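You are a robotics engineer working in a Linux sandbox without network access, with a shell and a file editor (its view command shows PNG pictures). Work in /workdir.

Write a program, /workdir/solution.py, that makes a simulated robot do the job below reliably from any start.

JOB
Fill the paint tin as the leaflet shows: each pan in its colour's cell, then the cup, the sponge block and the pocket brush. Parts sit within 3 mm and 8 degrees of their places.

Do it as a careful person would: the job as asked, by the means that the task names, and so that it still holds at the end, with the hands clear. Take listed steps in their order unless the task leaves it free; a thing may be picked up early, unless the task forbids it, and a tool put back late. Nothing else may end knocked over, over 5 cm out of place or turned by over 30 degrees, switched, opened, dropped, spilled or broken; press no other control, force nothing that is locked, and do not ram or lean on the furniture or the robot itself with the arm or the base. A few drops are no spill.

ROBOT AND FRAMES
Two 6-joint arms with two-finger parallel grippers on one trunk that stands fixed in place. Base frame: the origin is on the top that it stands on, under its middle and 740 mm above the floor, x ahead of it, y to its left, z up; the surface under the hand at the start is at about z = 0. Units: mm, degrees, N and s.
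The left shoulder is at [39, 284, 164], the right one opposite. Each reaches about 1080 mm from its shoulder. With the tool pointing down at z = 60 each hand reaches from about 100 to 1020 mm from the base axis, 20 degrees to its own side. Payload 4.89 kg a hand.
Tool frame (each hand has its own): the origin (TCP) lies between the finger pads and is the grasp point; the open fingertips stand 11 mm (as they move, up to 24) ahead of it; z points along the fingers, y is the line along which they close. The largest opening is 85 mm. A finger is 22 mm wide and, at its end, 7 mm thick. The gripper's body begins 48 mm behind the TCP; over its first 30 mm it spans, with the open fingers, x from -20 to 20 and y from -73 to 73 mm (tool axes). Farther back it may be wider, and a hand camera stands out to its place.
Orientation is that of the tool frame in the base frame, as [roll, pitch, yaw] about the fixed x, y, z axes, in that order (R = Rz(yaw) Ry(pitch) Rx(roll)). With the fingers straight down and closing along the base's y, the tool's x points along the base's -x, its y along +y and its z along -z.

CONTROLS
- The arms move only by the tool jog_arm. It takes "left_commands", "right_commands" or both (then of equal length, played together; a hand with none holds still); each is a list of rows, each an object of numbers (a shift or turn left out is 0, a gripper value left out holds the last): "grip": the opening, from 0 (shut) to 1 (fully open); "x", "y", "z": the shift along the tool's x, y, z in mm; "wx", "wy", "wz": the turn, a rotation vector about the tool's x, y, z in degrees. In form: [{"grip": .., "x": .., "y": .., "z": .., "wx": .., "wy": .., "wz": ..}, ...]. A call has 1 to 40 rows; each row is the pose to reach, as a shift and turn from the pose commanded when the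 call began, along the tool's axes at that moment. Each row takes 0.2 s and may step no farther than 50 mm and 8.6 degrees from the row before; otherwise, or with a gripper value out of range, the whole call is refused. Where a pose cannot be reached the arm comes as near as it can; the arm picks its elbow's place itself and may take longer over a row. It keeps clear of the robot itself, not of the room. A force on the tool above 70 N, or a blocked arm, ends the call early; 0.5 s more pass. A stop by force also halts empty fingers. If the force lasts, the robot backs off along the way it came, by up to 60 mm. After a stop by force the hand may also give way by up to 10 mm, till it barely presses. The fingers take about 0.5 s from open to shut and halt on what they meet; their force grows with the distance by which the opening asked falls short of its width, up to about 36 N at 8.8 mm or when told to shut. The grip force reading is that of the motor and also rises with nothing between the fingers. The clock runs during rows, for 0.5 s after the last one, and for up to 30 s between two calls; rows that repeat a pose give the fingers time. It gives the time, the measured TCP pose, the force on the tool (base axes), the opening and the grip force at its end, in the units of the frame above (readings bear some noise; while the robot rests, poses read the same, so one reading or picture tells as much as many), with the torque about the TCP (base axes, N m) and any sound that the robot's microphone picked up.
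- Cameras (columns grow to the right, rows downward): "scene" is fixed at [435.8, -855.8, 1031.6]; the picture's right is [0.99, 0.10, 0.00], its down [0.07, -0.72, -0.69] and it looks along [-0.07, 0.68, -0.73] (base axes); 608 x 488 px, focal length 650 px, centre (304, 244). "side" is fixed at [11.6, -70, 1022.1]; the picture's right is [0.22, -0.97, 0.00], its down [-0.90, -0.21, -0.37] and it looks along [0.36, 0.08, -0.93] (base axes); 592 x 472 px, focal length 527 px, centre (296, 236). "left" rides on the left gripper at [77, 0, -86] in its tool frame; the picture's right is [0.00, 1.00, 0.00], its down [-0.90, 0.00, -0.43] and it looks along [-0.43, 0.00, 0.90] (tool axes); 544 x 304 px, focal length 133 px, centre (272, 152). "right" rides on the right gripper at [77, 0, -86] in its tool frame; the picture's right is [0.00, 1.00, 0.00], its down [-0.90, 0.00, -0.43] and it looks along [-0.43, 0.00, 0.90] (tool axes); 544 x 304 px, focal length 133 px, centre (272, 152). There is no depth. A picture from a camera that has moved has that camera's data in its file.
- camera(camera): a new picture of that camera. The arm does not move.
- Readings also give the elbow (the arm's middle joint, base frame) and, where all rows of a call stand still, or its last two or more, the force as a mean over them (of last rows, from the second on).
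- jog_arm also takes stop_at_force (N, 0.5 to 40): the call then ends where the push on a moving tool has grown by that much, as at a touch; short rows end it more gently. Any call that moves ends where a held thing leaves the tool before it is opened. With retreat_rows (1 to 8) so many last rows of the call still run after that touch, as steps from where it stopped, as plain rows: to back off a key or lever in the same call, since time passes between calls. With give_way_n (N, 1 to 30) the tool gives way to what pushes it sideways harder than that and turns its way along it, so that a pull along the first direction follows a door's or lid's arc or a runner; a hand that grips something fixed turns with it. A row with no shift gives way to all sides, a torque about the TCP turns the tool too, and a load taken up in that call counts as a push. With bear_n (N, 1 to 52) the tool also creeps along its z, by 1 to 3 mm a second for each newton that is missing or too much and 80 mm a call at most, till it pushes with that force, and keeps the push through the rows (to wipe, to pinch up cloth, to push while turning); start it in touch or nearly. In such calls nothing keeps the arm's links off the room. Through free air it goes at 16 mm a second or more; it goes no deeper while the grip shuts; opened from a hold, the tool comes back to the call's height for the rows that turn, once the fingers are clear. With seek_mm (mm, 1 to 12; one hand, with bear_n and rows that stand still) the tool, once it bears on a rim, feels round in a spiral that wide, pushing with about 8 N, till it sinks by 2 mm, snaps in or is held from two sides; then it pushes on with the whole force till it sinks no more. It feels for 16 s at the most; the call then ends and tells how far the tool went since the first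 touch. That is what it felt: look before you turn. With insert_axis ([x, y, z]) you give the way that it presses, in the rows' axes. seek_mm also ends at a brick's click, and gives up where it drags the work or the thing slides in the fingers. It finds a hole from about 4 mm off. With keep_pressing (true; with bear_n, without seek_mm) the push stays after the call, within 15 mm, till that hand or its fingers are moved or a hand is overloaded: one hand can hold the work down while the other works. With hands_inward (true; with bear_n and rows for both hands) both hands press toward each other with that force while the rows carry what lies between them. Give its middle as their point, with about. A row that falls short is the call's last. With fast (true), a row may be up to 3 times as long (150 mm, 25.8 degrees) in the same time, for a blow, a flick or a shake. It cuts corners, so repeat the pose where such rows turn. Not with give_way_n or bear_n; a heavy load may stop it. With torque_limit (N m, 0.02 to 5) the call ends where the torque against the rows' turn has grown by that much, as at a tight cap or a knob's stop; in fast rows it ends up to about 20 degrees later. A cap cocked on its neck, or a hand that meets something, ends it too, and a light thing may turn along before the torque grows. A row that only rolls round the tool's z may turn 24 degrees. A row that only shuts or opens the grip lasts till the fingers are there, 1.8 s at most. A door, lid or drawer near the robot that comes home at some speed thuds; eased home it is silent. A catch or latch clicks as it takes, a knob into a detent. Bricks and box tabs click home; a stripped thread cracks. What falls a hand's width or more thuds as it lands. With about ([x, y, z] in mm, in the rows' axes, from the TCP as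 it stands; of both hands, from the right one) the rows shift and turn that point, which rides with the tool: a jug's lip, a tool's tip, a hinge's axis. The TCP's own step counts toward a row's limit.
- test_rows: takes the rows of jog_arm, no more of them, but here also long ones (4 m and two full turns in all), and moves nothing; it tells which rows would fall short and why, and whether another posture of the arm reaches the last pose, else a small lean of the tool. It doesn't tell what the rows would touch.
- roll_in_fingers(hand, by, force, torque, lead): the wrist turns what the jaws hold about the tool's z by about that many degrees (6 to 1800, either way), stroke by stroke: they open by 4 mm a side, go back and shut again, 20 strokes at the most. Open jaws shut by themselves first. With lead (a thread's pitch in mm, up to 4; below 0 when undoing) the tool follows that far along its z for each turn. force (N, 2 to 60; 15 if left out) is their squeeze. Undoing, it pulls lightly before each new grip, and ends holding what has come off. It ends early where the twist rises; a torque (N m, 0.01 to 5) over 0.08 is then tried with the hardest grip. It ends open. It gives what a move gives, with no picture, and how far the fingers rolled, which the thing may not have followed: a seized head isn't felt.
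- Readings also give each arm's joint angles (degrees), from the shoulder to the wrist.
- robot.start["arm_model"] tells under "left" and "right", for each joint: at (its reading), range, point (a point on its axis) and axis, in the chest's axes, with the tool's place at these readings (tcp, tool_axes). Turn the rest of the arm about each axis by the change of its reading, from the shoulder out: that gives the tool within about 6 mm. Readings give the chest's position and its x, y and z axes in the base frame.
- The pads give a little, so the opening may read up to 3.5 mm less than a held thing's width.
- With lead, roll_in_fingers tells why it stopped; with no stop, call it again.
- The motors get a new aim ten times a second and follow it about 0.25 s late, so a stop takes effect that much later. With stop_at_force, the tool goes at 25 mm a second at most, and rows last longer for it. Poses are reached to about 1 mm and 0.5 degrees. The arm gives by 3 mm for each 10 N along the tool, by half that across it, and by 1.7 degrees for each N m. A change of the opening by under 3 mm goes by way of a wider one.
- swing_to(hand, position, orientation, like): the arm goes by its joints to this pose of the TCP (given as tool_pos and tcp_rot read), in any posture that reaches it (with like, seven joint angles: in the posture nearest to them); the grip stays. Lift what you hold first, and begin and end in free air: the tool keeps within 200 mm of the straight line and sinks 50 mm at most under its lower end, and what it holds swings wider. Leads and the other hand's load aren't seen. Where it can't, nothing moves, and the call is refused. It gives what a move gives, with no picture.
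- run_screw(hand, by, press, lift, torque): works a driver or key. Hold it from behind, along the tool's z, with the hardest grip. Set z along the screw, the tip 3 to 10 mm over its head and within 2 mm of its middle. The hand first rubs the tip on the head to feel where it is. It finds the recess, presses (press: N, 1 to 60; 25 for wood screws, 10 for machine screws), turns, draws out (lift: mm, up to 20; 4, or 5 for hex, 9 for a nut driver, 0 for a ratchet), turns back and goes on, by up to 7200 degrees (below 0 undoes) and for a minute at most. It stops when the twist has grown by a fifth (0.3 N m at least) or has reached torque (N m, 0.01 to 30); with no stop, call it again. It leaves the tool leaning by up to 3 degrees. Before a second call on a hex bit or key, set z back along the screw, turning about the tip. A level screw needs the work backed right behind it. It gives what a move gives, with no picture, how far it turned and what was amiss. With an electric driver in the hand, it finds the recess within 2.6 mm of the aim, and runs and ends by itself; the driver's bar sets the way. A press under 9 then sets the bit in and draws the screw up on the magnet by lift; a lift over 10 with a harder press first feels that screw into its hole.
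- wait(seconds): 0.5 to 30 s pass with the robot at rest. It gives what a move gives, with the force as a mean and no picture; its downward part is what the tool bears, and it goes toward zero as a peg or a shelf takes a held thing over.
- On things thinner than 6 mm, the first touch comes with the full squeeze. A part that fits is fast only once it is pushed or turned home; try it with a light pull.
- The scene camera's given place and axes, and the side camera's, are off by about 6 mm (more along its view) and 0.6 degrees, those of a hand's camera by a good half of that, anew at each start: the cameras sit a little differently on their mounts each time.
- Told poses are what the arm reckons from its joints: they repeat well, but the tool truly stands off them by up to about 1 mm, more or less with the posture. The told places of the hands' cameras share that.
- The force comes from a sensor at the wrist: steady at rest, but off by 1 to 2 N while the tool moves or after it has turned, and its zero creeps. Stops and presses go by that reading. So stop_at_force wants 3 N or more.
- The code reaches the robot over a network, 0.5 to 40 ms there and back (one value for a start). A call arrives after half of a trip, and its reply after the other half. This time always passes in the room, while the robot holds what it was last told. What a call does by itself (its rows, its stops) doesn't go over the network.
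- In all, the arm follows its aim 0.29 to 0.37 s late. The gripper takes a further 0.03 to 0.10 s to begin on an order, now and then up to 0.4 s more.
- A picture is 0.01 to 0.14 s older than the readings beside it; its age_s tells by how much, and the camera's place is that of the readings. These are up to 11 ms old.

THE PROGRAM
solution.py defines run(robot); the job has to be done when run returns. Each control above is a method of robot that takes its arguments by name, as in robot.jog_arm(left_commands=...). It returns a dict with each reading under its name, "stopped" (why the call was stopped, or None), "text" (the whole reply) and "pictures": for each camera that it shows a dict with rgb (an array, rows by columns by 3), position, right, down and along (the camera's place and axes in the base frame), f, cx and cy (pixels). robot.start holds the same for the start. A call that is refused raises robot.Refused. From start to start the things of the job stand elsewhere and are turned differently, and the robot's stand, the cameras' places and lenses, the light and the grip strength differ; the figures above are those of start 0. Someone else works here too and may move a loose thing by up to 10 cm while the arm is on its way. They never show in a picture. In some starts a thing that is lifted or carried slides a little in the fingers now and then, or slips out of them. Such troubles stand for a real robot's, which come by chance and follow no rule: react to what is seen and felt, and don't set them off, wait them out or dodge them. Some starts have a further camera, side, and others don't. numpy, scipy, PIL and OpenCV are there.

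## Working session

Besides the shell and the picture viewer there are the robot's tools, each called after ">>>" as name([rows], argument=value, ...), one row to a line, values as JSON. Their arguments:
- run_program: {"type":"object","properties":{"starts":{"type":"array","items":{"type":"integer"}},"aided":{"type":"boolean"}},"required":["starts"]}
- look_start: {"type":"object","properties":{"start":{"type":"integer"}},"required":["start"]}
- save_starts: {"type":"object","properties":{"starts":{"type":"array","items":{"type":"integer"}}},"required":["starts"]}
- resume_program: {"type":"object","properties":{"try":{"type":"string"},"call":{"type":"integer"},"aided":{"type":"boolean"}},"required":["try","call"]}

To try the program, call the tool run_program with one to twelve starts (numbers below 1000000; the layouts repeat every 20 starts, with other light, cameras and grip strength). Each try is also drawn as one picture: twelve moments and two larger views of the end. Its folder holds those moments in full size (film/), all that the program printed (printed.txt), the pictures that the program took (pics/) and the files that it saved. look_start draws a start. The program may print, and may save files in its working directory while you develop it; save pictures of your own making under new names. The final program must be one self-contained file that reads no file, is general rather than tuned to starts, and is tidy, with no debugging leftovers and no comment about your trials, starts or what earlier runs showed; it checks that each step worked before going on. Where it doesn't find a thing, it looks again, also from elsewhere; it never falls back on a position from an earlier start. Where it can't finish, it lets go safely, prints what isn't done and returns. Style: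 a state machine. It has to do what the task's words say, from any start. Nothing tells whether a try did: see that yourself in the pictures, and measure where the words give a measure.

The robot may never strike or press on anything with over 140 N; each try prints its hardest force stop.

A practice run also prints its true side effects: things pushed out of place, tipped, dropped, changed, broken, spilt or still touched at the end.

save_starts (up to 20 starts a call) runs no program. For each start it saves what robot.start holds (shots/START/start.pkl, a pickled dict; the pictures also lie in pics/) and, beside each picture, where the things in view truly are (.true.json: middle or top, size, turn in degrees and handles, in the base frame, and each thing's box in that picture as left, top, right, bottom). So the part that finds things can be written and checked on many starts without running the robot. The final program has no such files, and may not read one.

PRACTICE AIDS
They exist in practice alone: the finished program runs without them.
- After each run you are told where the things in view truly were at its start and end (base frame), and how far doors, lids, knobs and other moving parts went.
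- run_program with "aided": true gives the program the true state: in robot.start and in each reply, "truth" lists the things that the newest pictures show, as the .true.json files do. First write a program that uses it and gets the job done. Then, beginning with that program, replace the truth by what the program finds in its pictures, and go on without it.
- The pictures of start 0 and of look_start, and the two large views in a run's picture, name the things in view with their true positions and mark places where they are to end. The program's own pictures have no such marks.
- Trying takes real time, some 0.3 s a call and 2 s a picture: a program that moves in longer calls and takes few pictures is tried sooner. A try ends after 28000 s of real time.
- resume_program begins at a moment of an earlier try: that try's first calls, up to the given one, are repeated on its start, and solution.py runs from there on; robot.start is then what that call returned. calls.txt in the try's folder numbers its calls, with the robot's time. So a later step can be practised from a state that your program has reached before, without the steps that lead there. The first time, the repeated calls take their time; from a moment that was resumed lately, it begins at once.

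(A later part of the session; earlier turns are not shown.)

>>> run_program(starts=[21,42,64,87,109,131], aided=true)

```text
start 21: the program did not end by itself; ended at 30107 s after 25781 calls; force stops 0; side effects: tin orange is still touched; picture: runs/013_start21/film.png
truly, at the start (base frame, mm): white paint pan middle [268.0, -170.0, 17.0], turned -120.0 degrees; yellow paint pan middle [479.0, 282.0, 17.0], turned -174.0 degrees; orange paint pan middle [193.0, -161.0, 10.0], turned 10.0 degrees; red paint pan middle [359.0, 140.0, 17.0], turned -8.0 degrees; pink paint pan middle [491.0, -358.0, 17.0], turned -24.0 degrees; purple paint pan middle [531.0, 278.0, 8.0], turned -126.0 degrees; blue paint pan middle [431.0, -198.0, 17.0], turned -2.0 degrees; teal paint pan middle [393.0, 189.0, 17.0], turned -32.0 degrees; green paint pan middle [239.0, -241.0, 17.0], turned 12.0 degrees; brown paint pan middle [426.0, 399.0, 8.0], turned 143.0 degrees; grey paint pan middle [493.0, -238.0, 17.0], turned -38.0 degrees; black paint pan middle [317.0, 165.0, 17.0], turned -63.0 degrees; small water cup middle [350.0, -301.0, 20.0], turned -21.0 degrees; sponge block middle [338.0, -194.0, 18.0], turned 120.0 degrees; pocket brush middle [390.0, 309.0, 23.0], turned 90.0 degrees; leaflet middle [621.0, 24.0, 133.0], turned -87.0 degrees
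truly, at the end (base frame, mm): white paint pan middle [268.0, -164.0, 19.0], turned -151.0 degrees; yellow paint pan middle [479.0, 283.0, 17.0], turned -174.0 degrees; orange paint pan middle [415.0, -269.0, 19.0], turned -129.0 degrees; red paint pan middle [360.0, 140.0, 17.0], turned -8.0 degrees; pink paint pan middle [492.0, -357.0, 17.0], turned -24.0 degrees; purple paint pan middle [531.0, 278.0, 8.0], turned -126.0 degrees; blue paint pan middle [432.0, -198.0, 17.0], turned -2.0 degrees; teal paint pan middle [393.0, 189.0, 17.0], turned -32.0 degrees; green paint pan middle [240.0, -241.0, 17.0], turned 12.0 degrees; brown paint pan middle [426.0, 399.0, 8.0], turned 143.0 degrees; grey paint pan middle [494.0, -237.0, 17.0], turned -38.0 degrees; black paint pan middle [318.0, 165.0, 17.0], turned -63.0 degrees; small water cup middle [351.0, -301.0, 20.0], turned -21.0 degrees; sponge block middle [339.0, -194.0, 18.0], turned 120.0 degrees; pocket brush middle [390.0, 309.0, 23.0], turned 90.0 degrees; paint tin lid middle [420.0, 0.0, 13.0], turned to 180.0 degrees (shut 0.0, open 180.0)
truly, parts that move: paint tin lid turns from 0 (shut) to 180 (open) degrees: 180 at the start, 180 to 180 on the way, 180 at the end
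carry (white): the fingers are 19.6 mm apart and don't hold it

start 42: the program did not end by itself; ended at 16068 s after 15508 calls; force stops 0; side effects: none; picture: runs/013_start42/film.png
truly, at the start (base frame, mm): white paint pan middle [273.0, -233.0, 17.0], turned -111.0 degrees; yellow paint pan middle [472.0, 272.0, 17.0], turned 31.0 degrees; orange paint pan middle [494.0, -231.0, 17.0], turned -115.0 degrees; red paint pan middle [355.0, 466.0, 14.0], turned -39.0 degrees; pink paint pan middle [230.0, -68.0, 17.0], turned -62.0 degrees; purple paint pan middle [374.0, 253.0, 17.0], turned 14.0 degrees; blue paint pan middle [491.0, -94.0, 17.0], turned -109.0 degrees; teal paint pan middle [221.0, 299.0, 17.0], turned -167.0 degrees; green paint pan middle [442.0, -199.0, 17.0], turned 122.0 degrees; brown paint pan middle [487.0, 380.0, 17.0], turned 39.0 degrees; grey paint pan middle [340.0, -139.0, 17.0], turned -108.0 degrees; black paint pan middle [234.0, 362.0, 17.0], turned -73.0 degrees; small water cup middle [419.0, -253.0, 20.0], turned -153.0 degrees; sponge block middle [323.0, -53.0, 18.0], turned 151.0 degrees; pocket brush middle [390.0, 409.0, 23.0], turned 90.0 degrees; leaflet middle [624.0, 112.0, 133.0], turned -90.0 degrees
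truly, at the end (base frame, mm): white paint pan middle [342.0, -214.0, 19.0], turned 179.0 degrees; yellow paint pan middle [472.0, 272.0, 17.0], turned 31.0 degrees; orange paint pan middle [495.0, -231.0, 17.0], turned -115.0 degrees; red paint pan middle [355.0, 472.0, 13.0], turned -45.0 degrees; pink paint pan middle [230.0, -68.0, 17.0], turned -62.0 degrees; purple paint pan middle [374.0, 253.0, 17.0], turned 14.0 degrees; blue paint pan middle [491.0, -94.0, 17.0], turned -109.0 degrees; teal paint pan middle [221.0, 299.0, 17.0], turned -167.0 degrees; green paint pan middle [443.0, -199.0, 17.0], turned 122.0 degrees; brown paint pan middle [487.0, 380.0, 17.0], turned 39.0 degrees; grey paint pan middle [340.0, -139.0, 17.0], turned -108.0 degrees; black paint pan middle [234.0, 362.0, 17.0], turned -73.0 degrees; small water cup middle [420.0, -253.0, 20.0], turned -152.0 degrees; sponge block middle [323.0, -53.0, 18.0], turned 151.0 degrees; pocket brush middle [390.0, 409.0, 23.0], turned 90.0 degrees; cream work board middle [355.0, 100.0, 11.0], turned -90.0 degrees
truly, parts that move: paint tin lid turns from 0 (shut) to 180 (open) degrees: 180 at the start, 180 to 180 on the way, 180 at the end

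start 64: the program ran to its end; ended at 223 s after 197 calls; force stops 0; side effects: none; picture: runs/013_start64/film.png
truly, at the start (base frame, mm): white paint pan middle [205.0, -56.0, 17.0], turned -45.0 degrees; yellow paint pan middle [221.0, 319.0, 17.0], turned -179.0 degrees; orange paint pan middle [497.0, -208.0, 8.0], turned 13.0 degrees; red paint pan middle [196.0, 381.0, 17.0], turned -152.0 degrees; pink paint pan middle [318.0, -306.0, 8.0], turned 175.0 degrees; purple paint pan middle [397.0, 321.0, 17.0], turned -94.0 degrees; blue paint pan middle [275.0, -268.0, 14.0], turned 146.0 degrees; teal paint pan middle [445.0, 476.0, 8.0], turned 174.0 degrees; green paint pan middle [211.0, -208.0, 17.0], turned 24.0 degrees; brown paint pan middle [333.0, 515.0, 8.0], turned -58.0 degrees; grey paint pan middle [281.0, -59.0, 17.0], turned -146.0 degrees; black paint pan middle [374.0, 273.0, 17.0], turned 36.0 degrees; small water cup middle [369.0, -95.0, 20.0], turned 165.0 degrees; sponge block middle [333.0, -235.0, 18.0], turned 76.0 degrees; pocket brush middle [340.0, 409.0, 23.0], turned 90.0 degrees; leaflet middle [558.0, 140.0, 133.0], turned -90.0 degrees
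truly, at the end (base frame, mm): white paint pan middle [122.0, -115.0, 8.0], turned -58.0 degrees; yellow paint pan middle [221.0, 319.0, 17.0], turned -179.0 degrees; orange paint pan middle [497.0, -208.0, 8.0], turned 13.0 degrees; red paint pan middle [196.0, 381.0, 17.0], turned -152.0 degrees; pink paint pan middle [318.0, -306.0, 8.0], turned 175.0 degrees; purple paint pan middle [397.0, 321.0, 17.0], turned -94.0 degrees; blue paint pan middle [275.0, -268.0, 14.0], turned 146.0 degrees; teal paint pan middle [445.0, 476.0, 8.0], turned 174.0 degrees; green paint pan middle [211.0, -208.0, 17.0], turned 24.0 degrees; brown paint pan middle [333.0, 515.0, 8.0], turned -58.0 degrees; grey paint pan middle [281.0, -59.0, 17.0], turned -146.0 degrees; black paint pan middle [374.0, 273.0, 17.0], turned 36.0 degrees; small water cup middle [369.0, -95.0, 20.0], turned 165.0 degrees; sponge block middle [333.0, -235.0, 18.0], turned 76.0 degrees; pocket brush middle [340.0, 409.0, 23.0], turned 90.0 degrees; paint tin middle [241.0, 100.0, 19.0], turned -90.0 degrees
truly, parts that move: paint tin lid turns from 0 (shut) to 180 (open) degrees: 180 at the start, 180 to 180 on the way, 180 at the end
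carry (white): the fingers are 20.4 mm apart and don't hold it
cpu 19 time 223 pics 59 tries 3

start 87: the program ran to its end; ended at 239 s after 199 calls; force stops 0; side effects: none; picture: runs/013_start87/film.png
truly, at the start (base frame, mm): white paint pan middle [193.0, -371.0, 17.0], turned 132.0 degrees; yellow paint pan middle [484.0, 170.0, 8.0], turned -26.0 degrees; orange paint pan middle [192.0, -316.0, 17.0], turned 110.0 degrees; red paint pan middle [365.0, 257.0, 17.0], turned 70.0 degrees; pink paint pan middle [243.0, -421.0, 17.0], turned 121.0 degrees; purple paint pan middle [464.0, -110.0, 10.0], turned 35.0 degrees; blue paint pan middle [305.0, -409.0, 17.0], turned 125.0 degrees; teal paint pan middle [323.0, 130.0, 17.0], turned 81.0 degrees; green paint pan middle [339.0, -472.0, 13.0], turned 137.0 degrees; brown paint pan middle [271.0, 298.0, 8.0], turned -27.0 degrees; grey paint pan middle [388.0, -514.0, 8.0], turned -106.0 degrees; black paint pan middle [181.0, 158.0, 17.0], turned 156.0 degrees; small water cup middle [200.0, -247.0, 20.0], turned -19.0 degrees; sponge block middle [261.0, -259.0, 18.0], turned -144.0 degrees; pocket brush middle [340.0, 209.0, 23.0], turned 90.0 degrees; leaflet middle [570.0, -100.0, 133.0], turned -90.0 degrees
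truly, at the end (base frame, mm): white paint pan middle [380.0, -310.0, 17.0], turned -122.0 degrees; yellow paint pan middle [484.0, 170.0, 8.0], turned -26.0 degrees; orange paint pan middle [192.0, -316.0, 17.0], turned 110.0 degrees; red paint pan middle [365.0, 257.0, 17.0], turned 70.0 degrees; pink paint pan middle [243.0, -421.0, 17.0], turned 121.0 degrees; purple paint pan middle [464.0, -110.0, 10.0], turned 35.0 degrees; blue paint pan middle [409.0, -321.0, 17.0], turned -125.0 degrees; teal paint pan middle [323.0, 130.0, 17.0], turned 81.0 degrees; green paint pan middle [339.0, -472.0, 13.0], turned 136.0 degrees; brown paint pan middle [271.0, 298.0, 8.0], turned -27.0 degrees; grey paint pan middle [388.0, -514.0, 8.0], turned -106.0 degrees; black paint pan middle [181.0, 158.0, 17.0], turned 156.0 degrees; small water cup middle [200.0, -247.0, 20.0], turned -19.0 degrees; sponge block middle [261.0, -259.0, 18.0], turned -144.0 degrees; pocket brush middle [340.0, 209.0, 23.0], turned 90.0 degrees; paint tin lid middle [369.0, -100.0, 13.0], turned to 180.0 degrees (shut 0.0, open 180.0)
truly, parts that move: paint tin lid turns from 0 (shut) to 180 (open) degrees: 180 at the start, 180 to 180 on the way, 180 at the end
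peer (white): the right arm stopped: the arm fell short
cpu 17 time 238 pics 57 tries 2

start 109: the program did not end by itself; ended at 10195 s after 9971 calls; force stops 0; side effects: none; picture: runs/013_start109/film.png
truly, at the start (base frame, mm): white paint pan middle [312.0, -369.0, 8.0], turned 32.0 degrees; yellow paint pan middle [519.0, 287.0, 8.0], turned 173.0 degrees; orange paint pan middle [366.0, -286.0, 17.0], turned -84.0 degrees; red paint pan middle [284.0, 276.0, 17.0], turned -100.0 degrees; pink paint pan middle [398.0, -171.0, 17.0], turned -32.0 degrees; purple paint pan middle [432.0, 240.0, 17.0], turned -124.0 degrees; blue paint pan middle [533.0, -227.0, 8.0], turned -176.0 degrees; teal paint pan middle [384.0, 186.0, 17.0], turned -174.0 degrees; green paint pan middle [281.0, -285.0, 17.0], turned -136.0 degrees; brown paint pan middle [398.0, 409.0, 17.0], turned -120.0 degrees; grey paint pan middle [360.0, -100.0, 17.0], turned 32.0 degrees; black paint pan middle [334.0, 315.0, 17.0], turned -112.0 degrees; small water cup middle [429.0, -323.0, 16.0], turned -71.0 degrees; sponge block middle [283.0, -125.0, 18.0], turned 163.0 degrees; pocket brush middle [390.0, 359.0, 23.0], turned 90.0 degrees; leaflet middle [625.0, 28.0, 133.0], turned -89.0 degrees
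truly, at the end (base frame, mm): white paint pan middle [342.0, -220.0, 19.0], turned 0.0 degrees; yellow paint pan middle [519.0, 287.0, 8.0], turned 173.0 degrees; orange paint pan middle [426.0, -206.0, 17.0], turned -90.0 degrees; red paint pan middle [284.0, 276.0, 17.0], turned -100.0 degrees; pink paint pan middle [398.0, -171.0, 17.0], turned -32.0 degrees; purple paint pan middle [432.0, 240.0, 17.0], turned -124.0 degrees; blue paint pan middle [533.0, -227.0, 8.0], turned -176.0 degrees; teal paint pan middle [384.0, 186.0, 17.0], turned -174.0 degrees; green paint pan middle [281.0, -285.0, 17.0], turned -136.0 degrees; brown paint pan middle [398.0, 409.0, 17.0], turned -120.0 degrees; grey paint pan middle [360.0, -100.0, 17.0], turned 32.0 degrees; black paint pan middle [334.0, 315.0, 17.0], turned -112.0 degrees; small water cup middle [429.0, -327.0, 15.0], turned -74.0 degrees; sponge block middle [283.0, -125.0, 18.0], turned 163.0 degrees; pocket brush middle [390.0, 359.0, 23.0], turned 90.0 degrees; cream work board middle [355.0, 50.0, 11.0], turned -90.0 degrees
truly, parts that move: paint tin lid turns from 0 (shut) to 180 (open) degrees: 180 at the start, 180 to 180 on the way, 180 at the end
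it has moved

start 131: the program ran to its end; ended at 264 s after 221 calls; force stops 0; side effects: none; picture: runs/013_start131/film.png
truly, at the start (base frame, mm): white paint pan middle [430.0, -225.0, 17.0], turned -151.0 degrees; yellow paint pan middle [487.0, 436.0, 17.0], turned 96.0 degrees; orange paint pan middle [403.0, -89.0, 17.0], turned 22.0 degrees; red paint pan middle [398.0, 316.0, 17.0], turned -153.0 degrees; pink paint pan middle [310.0, -246.0, 17.0], turned 93.0 degrees; purple paint pan middle [255.0, 413.0, 17.0], turned -91.0 degrees; blue paint pan middle [354.0, -45.0, 17.0], turned 40.0 degrees; teal paint pan middle [427.0, 448.0, 17.0], turned -7.0 degrees; green paint pan middle [446.0, -308.0, 8.0], turned 135.0 degrees; brown paint pan middle [480.0, 249.0, 17.0], turned 152.0 degrees; grey paint pan middle [484.0, -31.0, 17.0], turned 100.0 degrees; black paint pan middle [225.0, 337.0, 17.0], turned 105.0 degrees; small water cup middle [452.0, -156.0, 20.0], turned -177.0 degrees; sponge block middle [386.0, -162.0, 18.0], turned 94.0 degrees; pocket brush middle [390.0, 409.0, 23.0], turned 90.0 degrees; leaflet middle [617.0, 107.0, 133.0], turned -91.0 degrees
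truly, at the end (base frame, mm): white paint pan middle [430.0, -214.0, 17.0], turned 1.0 degrees; yellow paint pan middle [487.0, 436.0, 17.0], turned 96.0 degrees; orange paint pan middle [403.0, -89.0, 17.0], turned 22.0 degrees; red paint pan middle [398.0, 316.0, 17.0], turned -153.0 degrees; pink paint pan middle [310.0, -246.0, 17.0], turned 93.0 degrees; purple paint pan middle [255.0, 413.0, 17.0], turned -91.0 degrees; blue paint pan middle [354.0, -45.0, 17.0], turned 40.0 degrees; teal paint pan middle [427.0, 448.0, 17.0], turned -7.0 degrees; green paint pan middle [446.0, -308.0, 8.0], turned 135.0 degrees; brown paint pan middle [480.0, 249.0, 17.0], turned 152.0 degrees; grey paint pan middle [484.0, -31.0, 17.0], turned 100.0 degrees; black paint pan middle [225.0, 337.0, 17.0], turned 105.0 degrees; small water cup middle [452.0, -156.0, 20.0], turned -177.0 degrees; sponge block middle [342.0, -132.0, 18.0], turned 95.0 degrees; pocket brush middle [390.0, 409.0, 23.0], turned 90.0 degrees; paint tin lid middle [419.0, 100.0, 13.0], turned to 180.0 degrees (shut 0.0, open 180.0)
truly, parts that move: paint tin lid turns from 0 (shut) to 180 (open) degrees: 180 at the start, 180 to 180 on the way, 180 at the end
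cpu 18 time 264 pics 62 tries 1
```

```bash
cd /workdir; du -sh runs/013_*; ls runs/013_start42 | head; ls runs/013_start42/pics | wc -l; sed -n '130,175p' runs/013_start42/calls.txt | cut -c1-110 | head -30; for s in 64 87 131; do echo == $s; grep -v -E "hover|gripped" runs/013_start$s/notes.txt | cut -c1-150; done
```

```text
469M	runs/013_start109
50M	runs/013_start131
1.4G	runs/013_start21
713M	runs/013_start42
48M	runs/013_start64
47M	runs/013_start87
calls.txt
film
film.png
pics
printed.txt
solution.py
6238
130 144.4 s camera
131 144.7 s test_rows
132 150.4 s jog_arm
133 151.6 s jog_arm
134 151.7 s test_rows
135 151.7 s test_rows
136 156.2 s jog_arm
137 156.2 s camera
138 157.1 s jog_arm
139 158.8 s jog_arm
140 160.6 s jog_arm
141 161.9 s jog_arm
142 163.3 s jog_arm
143 163.4 s test_rows
144 168.2 s jog_arm
145 168.2 s camera
146 170.1 s jog_arm
147 172.0 s jog_arm
148 173.2 s jog_arm
149 174.9 s jog_arm
150 174.9 s test_rows
151 178.2 s jog_arm
152 178.2 s camera
153 178.2 s test_rows
154 180.1 s jog_arm
155 180.1 s camera
156 180.2 s test_rows
157 181.8 s jog_arm
158 181.8 s camera
159 182.3 s test_rows
== 64
77s INSPECT white look1 [204.,-57.,16.] tilt0 m0.78
  plan right final=False w=30.0 depth=-1.5 lean=37 look1 flat=True tilt=180 m=0.87
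  [40] lifted  true white  d=[-0.9,-1.2,-0.3] tilt=0/180 yaw=-45.0
  !! CARRY: the fingers are 20.4 mm apart and don't hold it
163s RECOVER white look1 [204.,-57.,17.] tilt180 m0.87
165s SEARCH white 
173s INSPECT white look1 [121.,-116.,7.] tilt0 m0.89
  !! PEER: 
== 87
78s INSPECT white look1 [192.,-371.,17.] tilt0 m0.85
  plan right final=False w=19.0 depth=2.0 lean=22 look1 flat=True tilt=180 m=0.90
  [28] lifted  true white  d=[0.6,0.2,-0.8] tilt=0/180 yaw=132.0
  [29] put down height=-0. true white  d=[-0.1,-0.4,-0.5] tilt=0/180 yaw=-120.0
129s INSPECT white look1 [380.,-310.,16.] tilt180 m0.90
  !! PEER: the right arm stopped: the arm fell short
180s RECOVER white look1 [380.,-309.,16.] tilt0 m0.89
181s INSPECT white look1 [380.,-309.,16.] tilt0 m0.89
  !! PEER: 
== 131
73s INSPECT white look1 [430.,-225.,16.] tilt0 m0.91
  plan left final=False w=30.0 depth=-1.5 lean=38 look1 flat=True tilt=180 m=0.85
  [40] lifted  true white  d=[-0.3,1.2,-0.1] tilt=0/180 yaw=-151.0
  [41] put down height=-0.07 true white  d=[1.,1.1,0.4] tilt=90/90 yaw=-137.0
172s INSPECT white look1 [431.,-215.,18.] tilt90 m0.85
  plan right final=False w=30.0 depth=-1.4 lean=53 look2 flat=True tilt=90 m=0.95
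  [45] lifted  true white  d=[0.6,-0.1,1.3] tilt=90/90 yaw=84.0
  [46] put down height=1.44 true white  d=[0.9,0.5,0.6] tilt=179/0 yaw=0.0
212s INSPECT white look2 [430.,-215.,18.] tilt0 m0.95
  !! PEER: 
```

```bash
cd /workdir; ls; wc -l src/*.py dev/*.py; du -sh */ 2>/dev/null | sort -h | tail -15; df -h . | tail -1
```

```text
an.py
ba.npy
ba.py
ba2.py
ba3.py
ba4.py
base.py
build.py
cal.pkl
dev
lib.py
off.py
pics
runs
shots
solution.py
src
start0
t1.py
t10.py
t11.py
t12.py
t13.py
t14.py
t15.py
t2.py
t3.py
t4.py
t5.py
t6.py
t7.py
t8.py
t9.py
tinfit.pkl
util.py
v
   17 src/00_head.py
  113 src/10_geometry.py
  251 src/20_arm.py
  178 src/30_view.py
  174 src/40_tin.py
  109 src/50_shapes.py
  134 src/60_room.py
  281 src/65_find.py
  154 src/70_grips.py
  363 src/80_job.py
   70 dev/collect.py
   15 dev/flip.py
   63 dev/log.py
   16 dev/near.py
   19 dev/selfcol.py
 1957 total
4.0K	pics/
24K	dev/
108K	src/
1.4M	start0/
14M	v/
80M	shots/
3.8G	runs/
/dev/vda        252G  5.2G   76G   7% /
```

```bash
cd /workdir; cat src/00_head.py src/10_geometry.py src/20_arm.py src/30_view.py
```

```text
"""Fill the paint tin: twelve pans into their colours' cells, then the cup, the sponge block and the brush.

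Each hand camera is calibrated on the colour chart in the lid. The parts are found by fitting their shapes to the
hand cameras' pictures, and every grip and every way is checked against a model of what stands on the table.
The state machine (class Job) is at the end of the file. Units are mm, degrees and N.
"""
import copy
import enum
import functools
import itertools
from dataclasses import dataclass, replace

import cv2
import numpy as np
from scipy.optimize import linear_sum_assignment
from scipy.spatial.transform import Rotation

# ---------------------------------------------------------------------------------------------------------------------
# Geometry
# ---------------------------------------------------------------------------------------------------------------------

X, Y, Z = np.eye(3)
DOWN = np.diag([-1.0, 1.0, -1.0])  # the tool's axes with the fingers down, closing along y


def unit(v):
    return v / (np.linalg.norm(v, axis=-1, keepdims=True) + 1e-12)


def turn(vector):
    """The matrix (or matrices) of a rotation vector."""
    return Rotation.from_rotvec(vector, degrees=True).as_matrix()


def turn_of(matrix):
    """The rotation vector of a matrix."""
    return Rotation.from_matrix(matrix).as_rotvec(degrees=True)


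def angle(a, b):
    return np.degrees(np.arccos(np.clip(np.dot(unit(a), unit(b)), -1, 1)))


def grid(*axes):
    return np.array(list(itertools.product(*axes)), float)


class Pose:
    """A frame: its origin p and its axes, the columns of R."""

    def __init__(self, p=(0, 0, 0), R=np.eye(3)):
        self.p, self.R = np.array(p, float), np.array(R, float)

    def __matmul__(self, other):
        return Pose(self.world(other.p), self.R @ other.R)

    def inverse(self):
        return Pose(-self.p @ self.R, self.R.T)

    def world(self, points):
        return np.asarray(points, float) @ self.R.T + self.p

    def local(self, points):
        return (np.asarray(points, float) - self.p) @ self.R

    def shifted(self, shift):
        return Pose(self.p + shift, self.R)

    def nudged(self, step):
        """Shifted by step[:3] and turned about its origin by step[3:], both in the outer axes."""
        return Pose(self.p + step[:3], turn(step[3:]) @ self.R)

    def gap(self, other):
        """The distance and the angle to another pose."""
        return np.linalg.norm(self.p - other.p), np.linalg.norm(turn_of(self.R.T @ other.R))


@dataclass
class Solid:
    """A box, or with round set a cylinder about its z."""
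    pose: Pose
    half: np.ndarray
    round: bool = False

    def corners(self):
        return self.pose.world(grid((-1, 1), (-1, 1), (-1, 1)) * self.half)


def block(frame, xs, ys, zs, round=False):
    """The solid that spans these ranges of a frame."""
    low, high = np.array([xs, ys, zs], float).T
    return Solid(frame @ Pose((low + high) / 2), np.abs(high - low) / 2, round)


class Obstacles:
    """A set of solids, for the distance of points from them."""

    def __init__(self, solids):
        self.R = np.array([s.pose.R for s in solids])
        self.p = np.array([s.pose.p for s in solids])
        self.half = np.array([s.half for s in solids])
        self.round = np.array([s.round for s in solids])

    def _distances(self, points, which):
        local = (points[None] - self.p[which, None]) @ self.R[which]
        out = np.abs(local) - self.half[which, None]
        round_ = self.round[which]
        if round_.any():
            out[round_, :, 0] = np.linalg.norm(local[round_, :, :2], axis=2) - self.half[which][round_, :1]
            out[round_, :, 1] = -1e3
        return np.linalg.norm(np.maximum(out, 0), axis=2) + np.minimum(out.max(2), 0)

    def distance(self, points, cap=1e3):
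        """The signed distance of each point from the nearest solid, up to cap."""
        middle = points.mean(0)
        spread = np.linalg.norm(points - middle, axis=1).max()
        near = self._distances(middle[None], slice(None))[:, 0] < spread + cap
        return self._distances(points, near).min(0, initial=cap)


def along_line(a, b, step):
    """Points from a to b, at most step apart."""
    return np.linspace(a, b, int(np.ceil(np.linalg.norm(np.subtract(b, a)) / step)) + 1)


def balls(points, radius):
    points = np.atleast_2d(points)
    return np.column_stack([points, np.full(len(points), radius)])


# ---------------------------------------------------------------------------------------------------------------------
# The robot
# ---------------------------------------------------------------------------------------------------------------------

FULL_OPENING = 85.0
PAD_HALF_WIDTH = 11.0
TWIST_LIMIT = 166.0
CAMERA_IN_TOOL = np.array([77.0, 0.0, -86.0])


class Trouble(Exception):
    """A step didn't work; the state machine makes the hand safe and looks again."""


def tip_reach(opening):
    """How far the fingertips stand ahead of the TCP."""
    return np.interp(opening, (0, 12, 19, 30, 36, 43, 51, 68, 85), (24, 24.2, 24.1, 23.4, 23, 22, 20.8, 16.8, 11))


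@functools.lru_cache(maxsize=None)
def _hand_shape(opening):
    tip, inner = tip_reach(opening), opening / 2
    across = np.linspace(-PAD_HALF_WIDTH, PAD_HALF_WIDTH, 9)
    finger = np.vstack([grid(across, inner + np.array([0, 3.6, 7.2]), (tip, tip - 4)),
                        grid(across[::2], inner + np.array([0, 6.5, 13.2]), tip - np.array([8, 12, 17, 23, 30, 37]))])
    links = [balls(along_line((x, inner + 22, tip - 54), (x, 60, -72), 12), 12) for x in (-7, 7)]
    links += [balls(along_line((x, inner + 7, tip - 46), (x, 13, -80), 12), 9) for x in (-11, 11)]
    links = np.vstack(links)
    body = [balls(grid((0,), (0,), (-112, -140, -170, -200)), 43), balls(grid((0,), (-18, 18), (-72,)), 24),
            balls(grid((-38,), (-8, 8), (-90, -108)), 19), balls((86, 0, -98), 23), balls((58, 0, -112), 11)]
    return np.vstack([finger, finger * (1, -1, 1)]), np.vstack([links, links * (1, -1, 1, 1)] + body)


def hand_shape(opening):
    """In the tool frame: points on the fingers, and balls (x, y, z, radius) for the rest of the hand."""
    return _hand_shape(round(float(opening) * 2) / 2)


def hand_outline(opening):
    """The convex pieces of the hand that its own camera sees, each as points in the tool frame."""
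    tip, inner = tip_reach(opening), opening / 2
    pieces = [grid((-11, 11), (inner, inner + 7.2), (tip, tip - 40)),
              grid((-9, 9), (inner + 7, inner + 13.5), (tip - 7, tip - 42)),
              np.vstack([grid((-19.5, 19.5), (inner, inner + 34), (tip - 39, tip - 50)),
                         grid((-19.5, 19.5), (5, 73), (-75,))])]
    return pieces + [p * (1, -1, 1) for p in pieces] + [grid((-20, 20), (-45, 45), (-46, -75))]


@dataclass
class Posture:
    twist: float        # of the last joint
    inward: np.ndarray  # the tool's x at no twist
    wrist: np.ndarray   # balls
    links: np.ndarray   # balls: upper arm and forearm
    stand: np.ndarray   # balls: foot and shoulder


class Arm:
    """One arm with its hand and camera. Poses are the told ones plus the offset that the calibration found."""

    def __init__(self, rig, side):
        self.rig, self.side = rig, side
        self.sign = 1 if side == "left" else -1
        model = rig.robot.start["arm_model"][side]
        point, lateral = np.array(model["point"]), np.array(model["axis"][1])
        tool_axis = np.array(model["tool_axes"][2])

        def across(v, axis):
            return np.linalg.norm(v - (v @ axis) * axis)

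        self.base = point[0] + rig.readings["chest position"]
        self.shoulder_out, self.wrist_out = (point[[1, 5]] - point[0]) @ lateral
        self.upper, self.fore = across(point[3] - point[1], lateral), across(point[4] - point[3], lateral)
        self.wrist_length = across(point[6] - point[5], tool_axis)
        self.tool_length = (model["tcp"] - point[5]) @ tool_axis
        self.offset = np.zeros(3)
        self.mount = Pose()  # the camera's true frame in its told frame
        self.balance = np.ones(3, np.float32)  # the colour of white in its pictures
        self.aim = self.pose  # the pose last commanded

    def reading(self, name):
        return self.rig.readings[f"{self.side}_{name}"]

    @property
    def pose(self):
        return Pose(self.reading("tool_pos") + self.offset,
                    Rotation.from_euler("xyz", self.reading("tcp_rot"), degrees=True).as_matrix())

    @property
    def opening(self):
        return self.reading("opening")

    @property
    def force(self):
        return np.array(self.reading("ft_force"))

    @property
    def twist(self):
        posture = self.posture(self.aim)
        return posture.twist if posture else 0.0

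    @property
    def level(self):
        """The tool's axes as they are, but with the fingers straight down."""
        y = self.aim.R[:, 1]
        return turn(np.degrees(np.arctan2(-y[0], y[1])) * Z) @ DOWN

    @property
    def park(self):
        """A pose high over its own side, from which it is out of the other arm's way."""
        return Pose((self.base[0] + 440, self.base[1] + self.wrist_out - 30 + self.sign * 20, 400), DOWN)

    def recalibrate(self, mount, offset):
        self.aim = self.aim.shifted(offset - self.offset)
        self.mount, self.offset = mount, offset

    def _plane(self, position, tool_axis):
        """The wrist point, and the forward and lateral directions of the arm's plane."""
        wrist = position - self.tool_length * tool_axis
        out = wrist - self.base
        heading = np.arctan2(out[1], out[0]) - np.arcsin(np.clip(self.wrist_out / np.hypot(*out[:2]), -1, 1))
        cos, sin = np.cos(heading), np.sin(heading)
        return wrist, np.array([cos, sin, 0]), np.array([-sin, cos, 0])

    def posture(self, pose):
        """How the arm stands with the tool at this pose; None where it is out of reach."""
        tool_axis = pose.R[:, 2]
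        wrist, forward, lateral = self._plane(pose.p, tool_axis)
        inward = np.cross(lateral, tool_axis)
        if np.linalg.norm(inward) < 0.45:
            return None
        inward = unit(inward)
        knuckle = wrist + self.wrist_length * inward
        out, up = (knuckle - self.base) @ forward, knuckle[2] - self.base[2]
        span = np.hypot(out, up)
        if out < 30 or not 140 < span < self.upper + self.fore - 6:
            return None
        lift = np.arctan2(up, out) + np.arccos((self.upper ** 2 + span ** 2 - self.fore ** 2) / (2 * self.upper * span))
        elbow = self.base + self.upper * (np.cos(lift) * forward + np.sin(lift) * Z)
        forearm_end, aside = knuckle - self.wrist_out * lateral, self.shoulder_out * lateral
        x = pose.R[:, 0]
        return Posture(
            np.degrees(np.arctan2(np.cross(inward, x) @ tool_axis, inward @ x)), inward,
            balls(np.vstack([np.linspace(wrist - 15 * tool_axis, knuckle + 15 * inward, 4),
                             np.linspace(knuckle, forearm_end - 0.1 * aside, 4)]), 48),
            np.vstack([balls(np.linspace(self.base + aside, elbow + aside, 10), 52),
                       balls(np.linspace(elbow, forearm_end, 10), 46)]),
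            balls(np.vstack([np.linspace(self.base * (1, 1, 0), self.base + 15 * Z, 5),
                             np.linspace(self.base, self.base + 1.1 * aside, 4)]), 62))

    def twisted(self, position, tool_axis, twist):
        """The pose with this place and direction of the tool, and this twist of the last joint."""
        inward = unit(np.cross(self._plane(position, tool_axis)[2], tool_axis))
        x = turn(twist * tool_axis) @ inward
        return Pose(position, np.column_stack([x, np.cross(tool_axis, x), tool_axis]))

    def between(self, start, goal, step=42.0, turn_step=7.5):
        """Poses on the straight way from start to goal, turning so that the last joint stays in its range."""
        a, b = self.posture(start), self.posture(goal)
        if a is None or b is None:
            return [start.nudged(t * np.r_[goal.p - start.p, turn_of(goal.R @ start.R.T)])
                    for t in np.linspace(0, 1, int(max(start.gap(goal) / np.array([step, turn_step]))) + 2)[1:]]
        count = int(np.linalg.norm(goal.p - start.p) / step) + 1
        while True:
            way = [self.twisted(start.p + t * (goal.p - start.p), unit((1 - t) * start.R[:, 2] + t * goal.R[:, 2]),
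                                a.twist + t * (b.twist - a.twist)) for t in np.arange(1, count) / count] + [goal]
            widest = max(p.gap(q)[1] for p, q in zip([start] + way, way))
            if widest <= turn_step or count > 200:
                return way
            count = max(count + 1, int(count * widest / turn_step))

    def _rows(self, poses):
        rows, before = [], np.zeros(3)
        for pose in poses:
            turned = turn_of(self.aim.R.T @ pose.R)
            before = min(turned, turned - 360 * unit(turned), key=lambda w: np.linalg.norm(w - before))
            rows.append(dict(zip(("x", "y", "z", "wx", "wy", "wz"), np.r_[self.aim.local(pose.p), before].tolist())))
        return rows

    def way(self, goals, step=42.0, start=None):
        poses = [start or self.aim]
        for goal in goals:
            poses += self.between(poses[-1], goal, step)
        return poses[1:]

    def reaches(self, goals):
        """Asks the robot whether it can go through these poses."""
        poses = self.way(goals)
        stride = int(np.ceil(len(poses) / 40))
        poses = poses[::-stride][::-1]
        try:
            reply = self.rig.robot.test_rows(**{f"{self.side}_commands": self._rows(poses)})
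        except self.rig.robot.Refused:
            return False
        return "fall short" not in reply["text"]

    def move(self, goals, opening=None, step=42.0, settle=0, touch=None):
        """Goes through the poses. Returns why it stopped early, or None."""
        poses = self.way(goals, step)
        poses += poses[-1:] * settle
        while poses:
            count = 1
            while count < min(len(poses), 40) and self.aim.gap(poses[count])[1] < 160:
                count += 1
            rows = self._rows(poses[:count])
            if opening is not None:
                rows = [dict(row, grip=float(np.clip(opening / FULL_OPENING, 0, 1))) for row in rows]
            options = {"stop_at_force": touch} if touch else {}
            self.rig.readings = self.rig.robot.jog_arm(**{f"{self.side}_commands": rows}, **options)
            stopped = self.rig.readings["stopped"]
            distance, turned = self.pose.gap(poses[count - 1])
            if stopped or distance > 4 or turned > 2.5:
                self.aim = self.pose
                return stopped or "the arm fell short"
            self.aim, poses = poses[count - 1], poses[count:]
            if not touch:
                self.aim = self.aim.nudged(0.25 * np.r_[self.pose.p - self.aim.p, turn_of(self.pose.R @ self.aim.R.T)])
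        return None

    def go(self, goals, **options):
        """As move, where a stop isn't expected."""
        stopped = self.move(goals, **options)
        if stopped:
            raise Trouble(f"the {self.side} arm stopped: {stopped}")

    def grip(self, opening):
        rows = [{"grip": float(np.clip(opening / FULL_OPENING, 0, 1))}] * 2
        self.rig.readings = self.rig.robot.jog_arm(**{f"{self.side}_commands": rows})

    def feel_in(self):
        """Feels round for the opening on whose rim the held thing stands, and presses it in."""
        self.rig.readings = self.rig.robot.jog_arm(**{f"{self.side}_commands": [{"z": 0.0}] * 2}, bear_n=8, seek_mm=4,
                                                   insert_axis=(-self.aim.R[2]).tolist())
        self.aim = self.pose

    def look(self):
        return View(self, self.rig.robot.camera(camera=self.side)["pictures"][self.side])


class Rig:
    """The robot, its newest readings and its arms."""

    def __init__(self, robot):
        self.robot, self.readings = robot, robot.start
        self.left, self.right = Arm(self, "left"), Arm(self, "right")
        self.arms = (self.left, self.right)

    def other(self, arm):
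        return self.right if arm is self.left else self.left


# ---------------------------------------------------------------------------------------------------------------------
# Pictures
# ---------------------------------------------------------------------------------------------------------------------

EDGE_NOISE = 0.35  # pixels
LEAST_EDGE = 7.0  # grey levels per pixel


def sample(image, pixels, method=cv2.INTER_LINEAR):
    """The image's values at these (column, row) places, which may have any shape."""
    flat = np.asarray(pixels, np.float32).reshape(-1, 2)
    count = len(flat)
    flat = np.vstack([flat, np.zeros((256 - count % 256, 2), np.float32)]).reshape(-1, 256, 2)
    values = cv2.remap(image, flat, None, method, borderMode=cv2.BORDER_REPLICATE)
    return values.reshape(-1, *image.shape[2:])[:count].reshape(*np.shape(pixels)[:-1], *image.shape[2:])


def solve(misses, x, spread, rounds=3):
    """Robust least squares: makes misses(x) small, in pixels, while x stays within about spread of zero."""
    for _ in range(rounds):
        now = misses(x)
        slopes = np.column_stack([(misses(x + 0.01 * step) - now) / 0.01 for step in np.eye(len(x))])
        weights = 1 / (EDGE_NOISE ** 2 + now ** 2)
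        firmness = slopes.T @ (weights[:, None] * slopes) + np.diag(1 / spread ** 2)
        x = x - np.linalg.solve(firmness, slopes.T @ (weights * now) + x / spread ** 2)
    return x


def joined(outlines):
    return tuple(np.vstack(column) for column in zip(*outlines))


def line_edge(a, b, step):
    """An outline, which is points and the edge's direction at each, along a line and short of its ends."""
    points = along_line(a, b, step)[1:-1]
    return points, np.tile(unit(np.subtract(b, a)), (len(points), 1))


def rectangle_edges(middle, half, step):
    corners = middle + np.array([(-1, -1, 0), (1, -1, 0), (1, 1, 0), (-1, 1, 0)]) * (*half, 0)
    return joined([line_edge(a, b, step) for a, b in zip(corners, np.roll(corners, -1, 0))])


def circle_edges(middle, radius, count):
    spokes = turn(np.outer(np.arange(count) * 360 / count, Z)) @ X
    return middle + radius * spokes, np.cross(Z, spokes)


@dataclass
class Edges:
    """Points of a model, in its own frame, and the edges at which a view shows them."""
    view: "View"
    points: np.ndarray
    pixels: np.ndarray
    normals: np.ndarray
    sought: int

    def misses(self, pose, camera=None):
        return ((self.view.pixels(pose.world(self.points), camera) - self.pixels) * self.normals).sum(1)


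class View:
    """A picture of a hand camera. Its place follows the arm's newest calibration."""

    def __init__(self, arm, picture):
        self.arm, self.opening = arm, arm.opening
        self.f, self.centre = picture["f"], np.array([picture["cx"], picture["cy"]]) - 0.5
        axes = np.column_stack([picture[key] for key in ("right", "down", "along")])
        self.told = Pose(picture["position"], turn(turn_of(axes)))
        self.told_tool = arm.pose.shifted(-arm.offset)
        self.rgb = picture["rgb"].astype(np.float32)
        self.free = self._clear_of_robot()

    @property
    def camera(self):
        return (self.told @ self.arm.mount).shifted(self.arm.offset)

    @property
    def tool(self):
        return self.told_tool.shifted(self.arm.offset)

    def pixels(self, points, camera=None):
        local = (camera or self.camera).local(points)
        return self.centre + self.f * local[..., :2] / np.maximum(local[..., 2:], 1.0)

    def cover(self, pieces, grow=0):
        """The pixels that convex pieces cover; each is given by points."""
        mask = np.zeros(self.rgb.shape[:2], np.uint8)
        for points in pieces:
            local = self.camera.local(points)
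            ahead, behind = local[local[:, 2] >= 8], local[local[:, 2] < 8]
            if len(ahead):
                links = behind - ahead[:, None]
                cuts = ahead[:, None] + links * (8 - ahead[:, None, 2:]) / links[..., 2:]
                hull = cv2.convexHull(self.pixels(np.vstack([ahead, *cuts]), Pose()).astype(np.float32))
                cv2.fillConvexPoly(mask, np.round(hull * 8).astype(np.int32), 1, shift=3)
        return cv2.dilate(mask, np.ones((3, 3), np.uint8), iterations=grow) > 0 if grow else mask > 0

    def _clear_of_robot(self):
        pieces = [self.tool.world(piece) for piece in hand_outline(self.opening)]
        ball = 68 * unit(np.delete(grid(*[(-1, 0, 1)] * 3), 13, 0))
        for arm in self.arm.rig.arms:
            posture = arm.posture(arm.pose)
            ends = [arm.base * (1, 1, 0), arm.base] + ([posture.stand[-1, :3]] if posture else [])
            pieces += [np.vstack([a + ball, b + ball]) for a, b in zip(ends, ends[1:])]
        free = ~self.cover(pieces, grow=2)
        free[:2] = free[-2:] = free[:, :2] = free[:, -2:] = False
        return free.astype(np.float32)

    def without(self, pieces):
        """The same view, blind where these convex pieces are."""
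        view = copy.copy(self)
        view.free = self.free * ~self.cover(pieces, grow=1)
        return view

    def shows(self, points):
        return sample(self.free, self.pixels(points)) > 0.99

    def colours(self, points):
        """The white-balanced colours at these points."""
        return sample(self.rgb, self.pixels(points)) / self.arm.balance

    def plan(self, frame, xs, ys):
        """The picture as it falls on a frame's xy plane, with x down the rows; grey where it shows nothing."""
        points = frame.world(np.stack([*np.meshgrid(xs, ys, indexing="ij"), np.zeros((len(xs), len(ys)))], -1))
        return np.where(self.shows(points)[..., None], self.colours(points), np.float32(130))

    def edges(self, pose, outline, reach, innermost=False):
        """Seeks an edge within reach pixels of each point of an outline at this pose: a strong one near by, or
        the first clear one on the way out from the outline's middle."""
        points, directions = outline
        world = pose.world(points)
        pixels = self.pixels(world)
        along = unit(self.pixels(world + 0.1 * directions @ pose.R.T) - pixels)
        normals = along[:, ::-1] * (1, -1)
        normals[(normals * (pixels - self.pixels(pose.p))).sum(1) < 0] *= -1
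        shown = (sample(self.free, pixels[:, None] + normals[:, None] * [[-reach], [0], [reach]]) > 0.99).all(1)
        points, pixels, along, normals = points[shown], pixels[shown], along[shown], normals[shown]
        steps = np.arange(-round(4 * reach) - 3, round(4 * reach) + 4) / 4
        across = pixels[:, None] + normals[:, None] * steps[:, None]
        profile = sum(sample(self.rgb, across + side * along[:, None], cv2.INTER_CUBIC) for side in (-0.8, 0, 0.8)) / 3
        slope = np.linalg.norm(profile[:, 4:] - profile[:, :-4], axis=2)
        before, here, after = slope[:, :-2], slope[:, 1:-1], slope[:, 2:]
        peaks = (here >= before) & (here > after) & (here > LEAST_EDGE)
        if innermost:
            merit = peaks * (here > 0.5 * here.max(1, keepdims=True))
        else:
            merit = peaks * np.sqrt(here) * np.exp(-0.7 * (steps[3:-3] / reach) ** 2)
        found = merit.any(1)
        pick = np.flatnonzero(found), merit[found].argmax(1)
        fine = 0.125 * (before[pick] - after[pick]) / (before[pick] - 2 * here[pick] + after[pick])
        pixels = pixels[found] + normals[found] * (steps[3:-3][pick[1]] + fine)[:, None]
        return Edges(self, points[found], pixels, normals[found], len(points))


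def fit_outline(views, pose, outline, spread, reaches, innermost=False):
    """Moves a pose, within about spread (6 values), till outline(view, pose) lies on the edges in the views.
    Returns the pose and the edges."""
    step, edges = np.zeros(6), []
    for reach in reaches:
        now = pose.nudged(step)
        edges = [view.edges(now, outline(view, now), reach, innermost) for view in views]
        cameras = [view.camera for view in views]

        def misses(x):
            moved = pose.nudged(x)
            return np.concatenate([e.misses(moved, camera) for e, camera in zip(edges, cameras)])

        step = solve(misses, step, np.array(spread, float), rounds=2)
    return pose.nudged(step), edges


def agreement(pose, edges):
    """How many of the points that were sought lie on an edge, and their share."""
    hits = sum((np.abs(e.misses(pose)) < 0.7).sum() for e in edges)
    return hits, hits / max(sum(e.sought for e in edges), 1)
```

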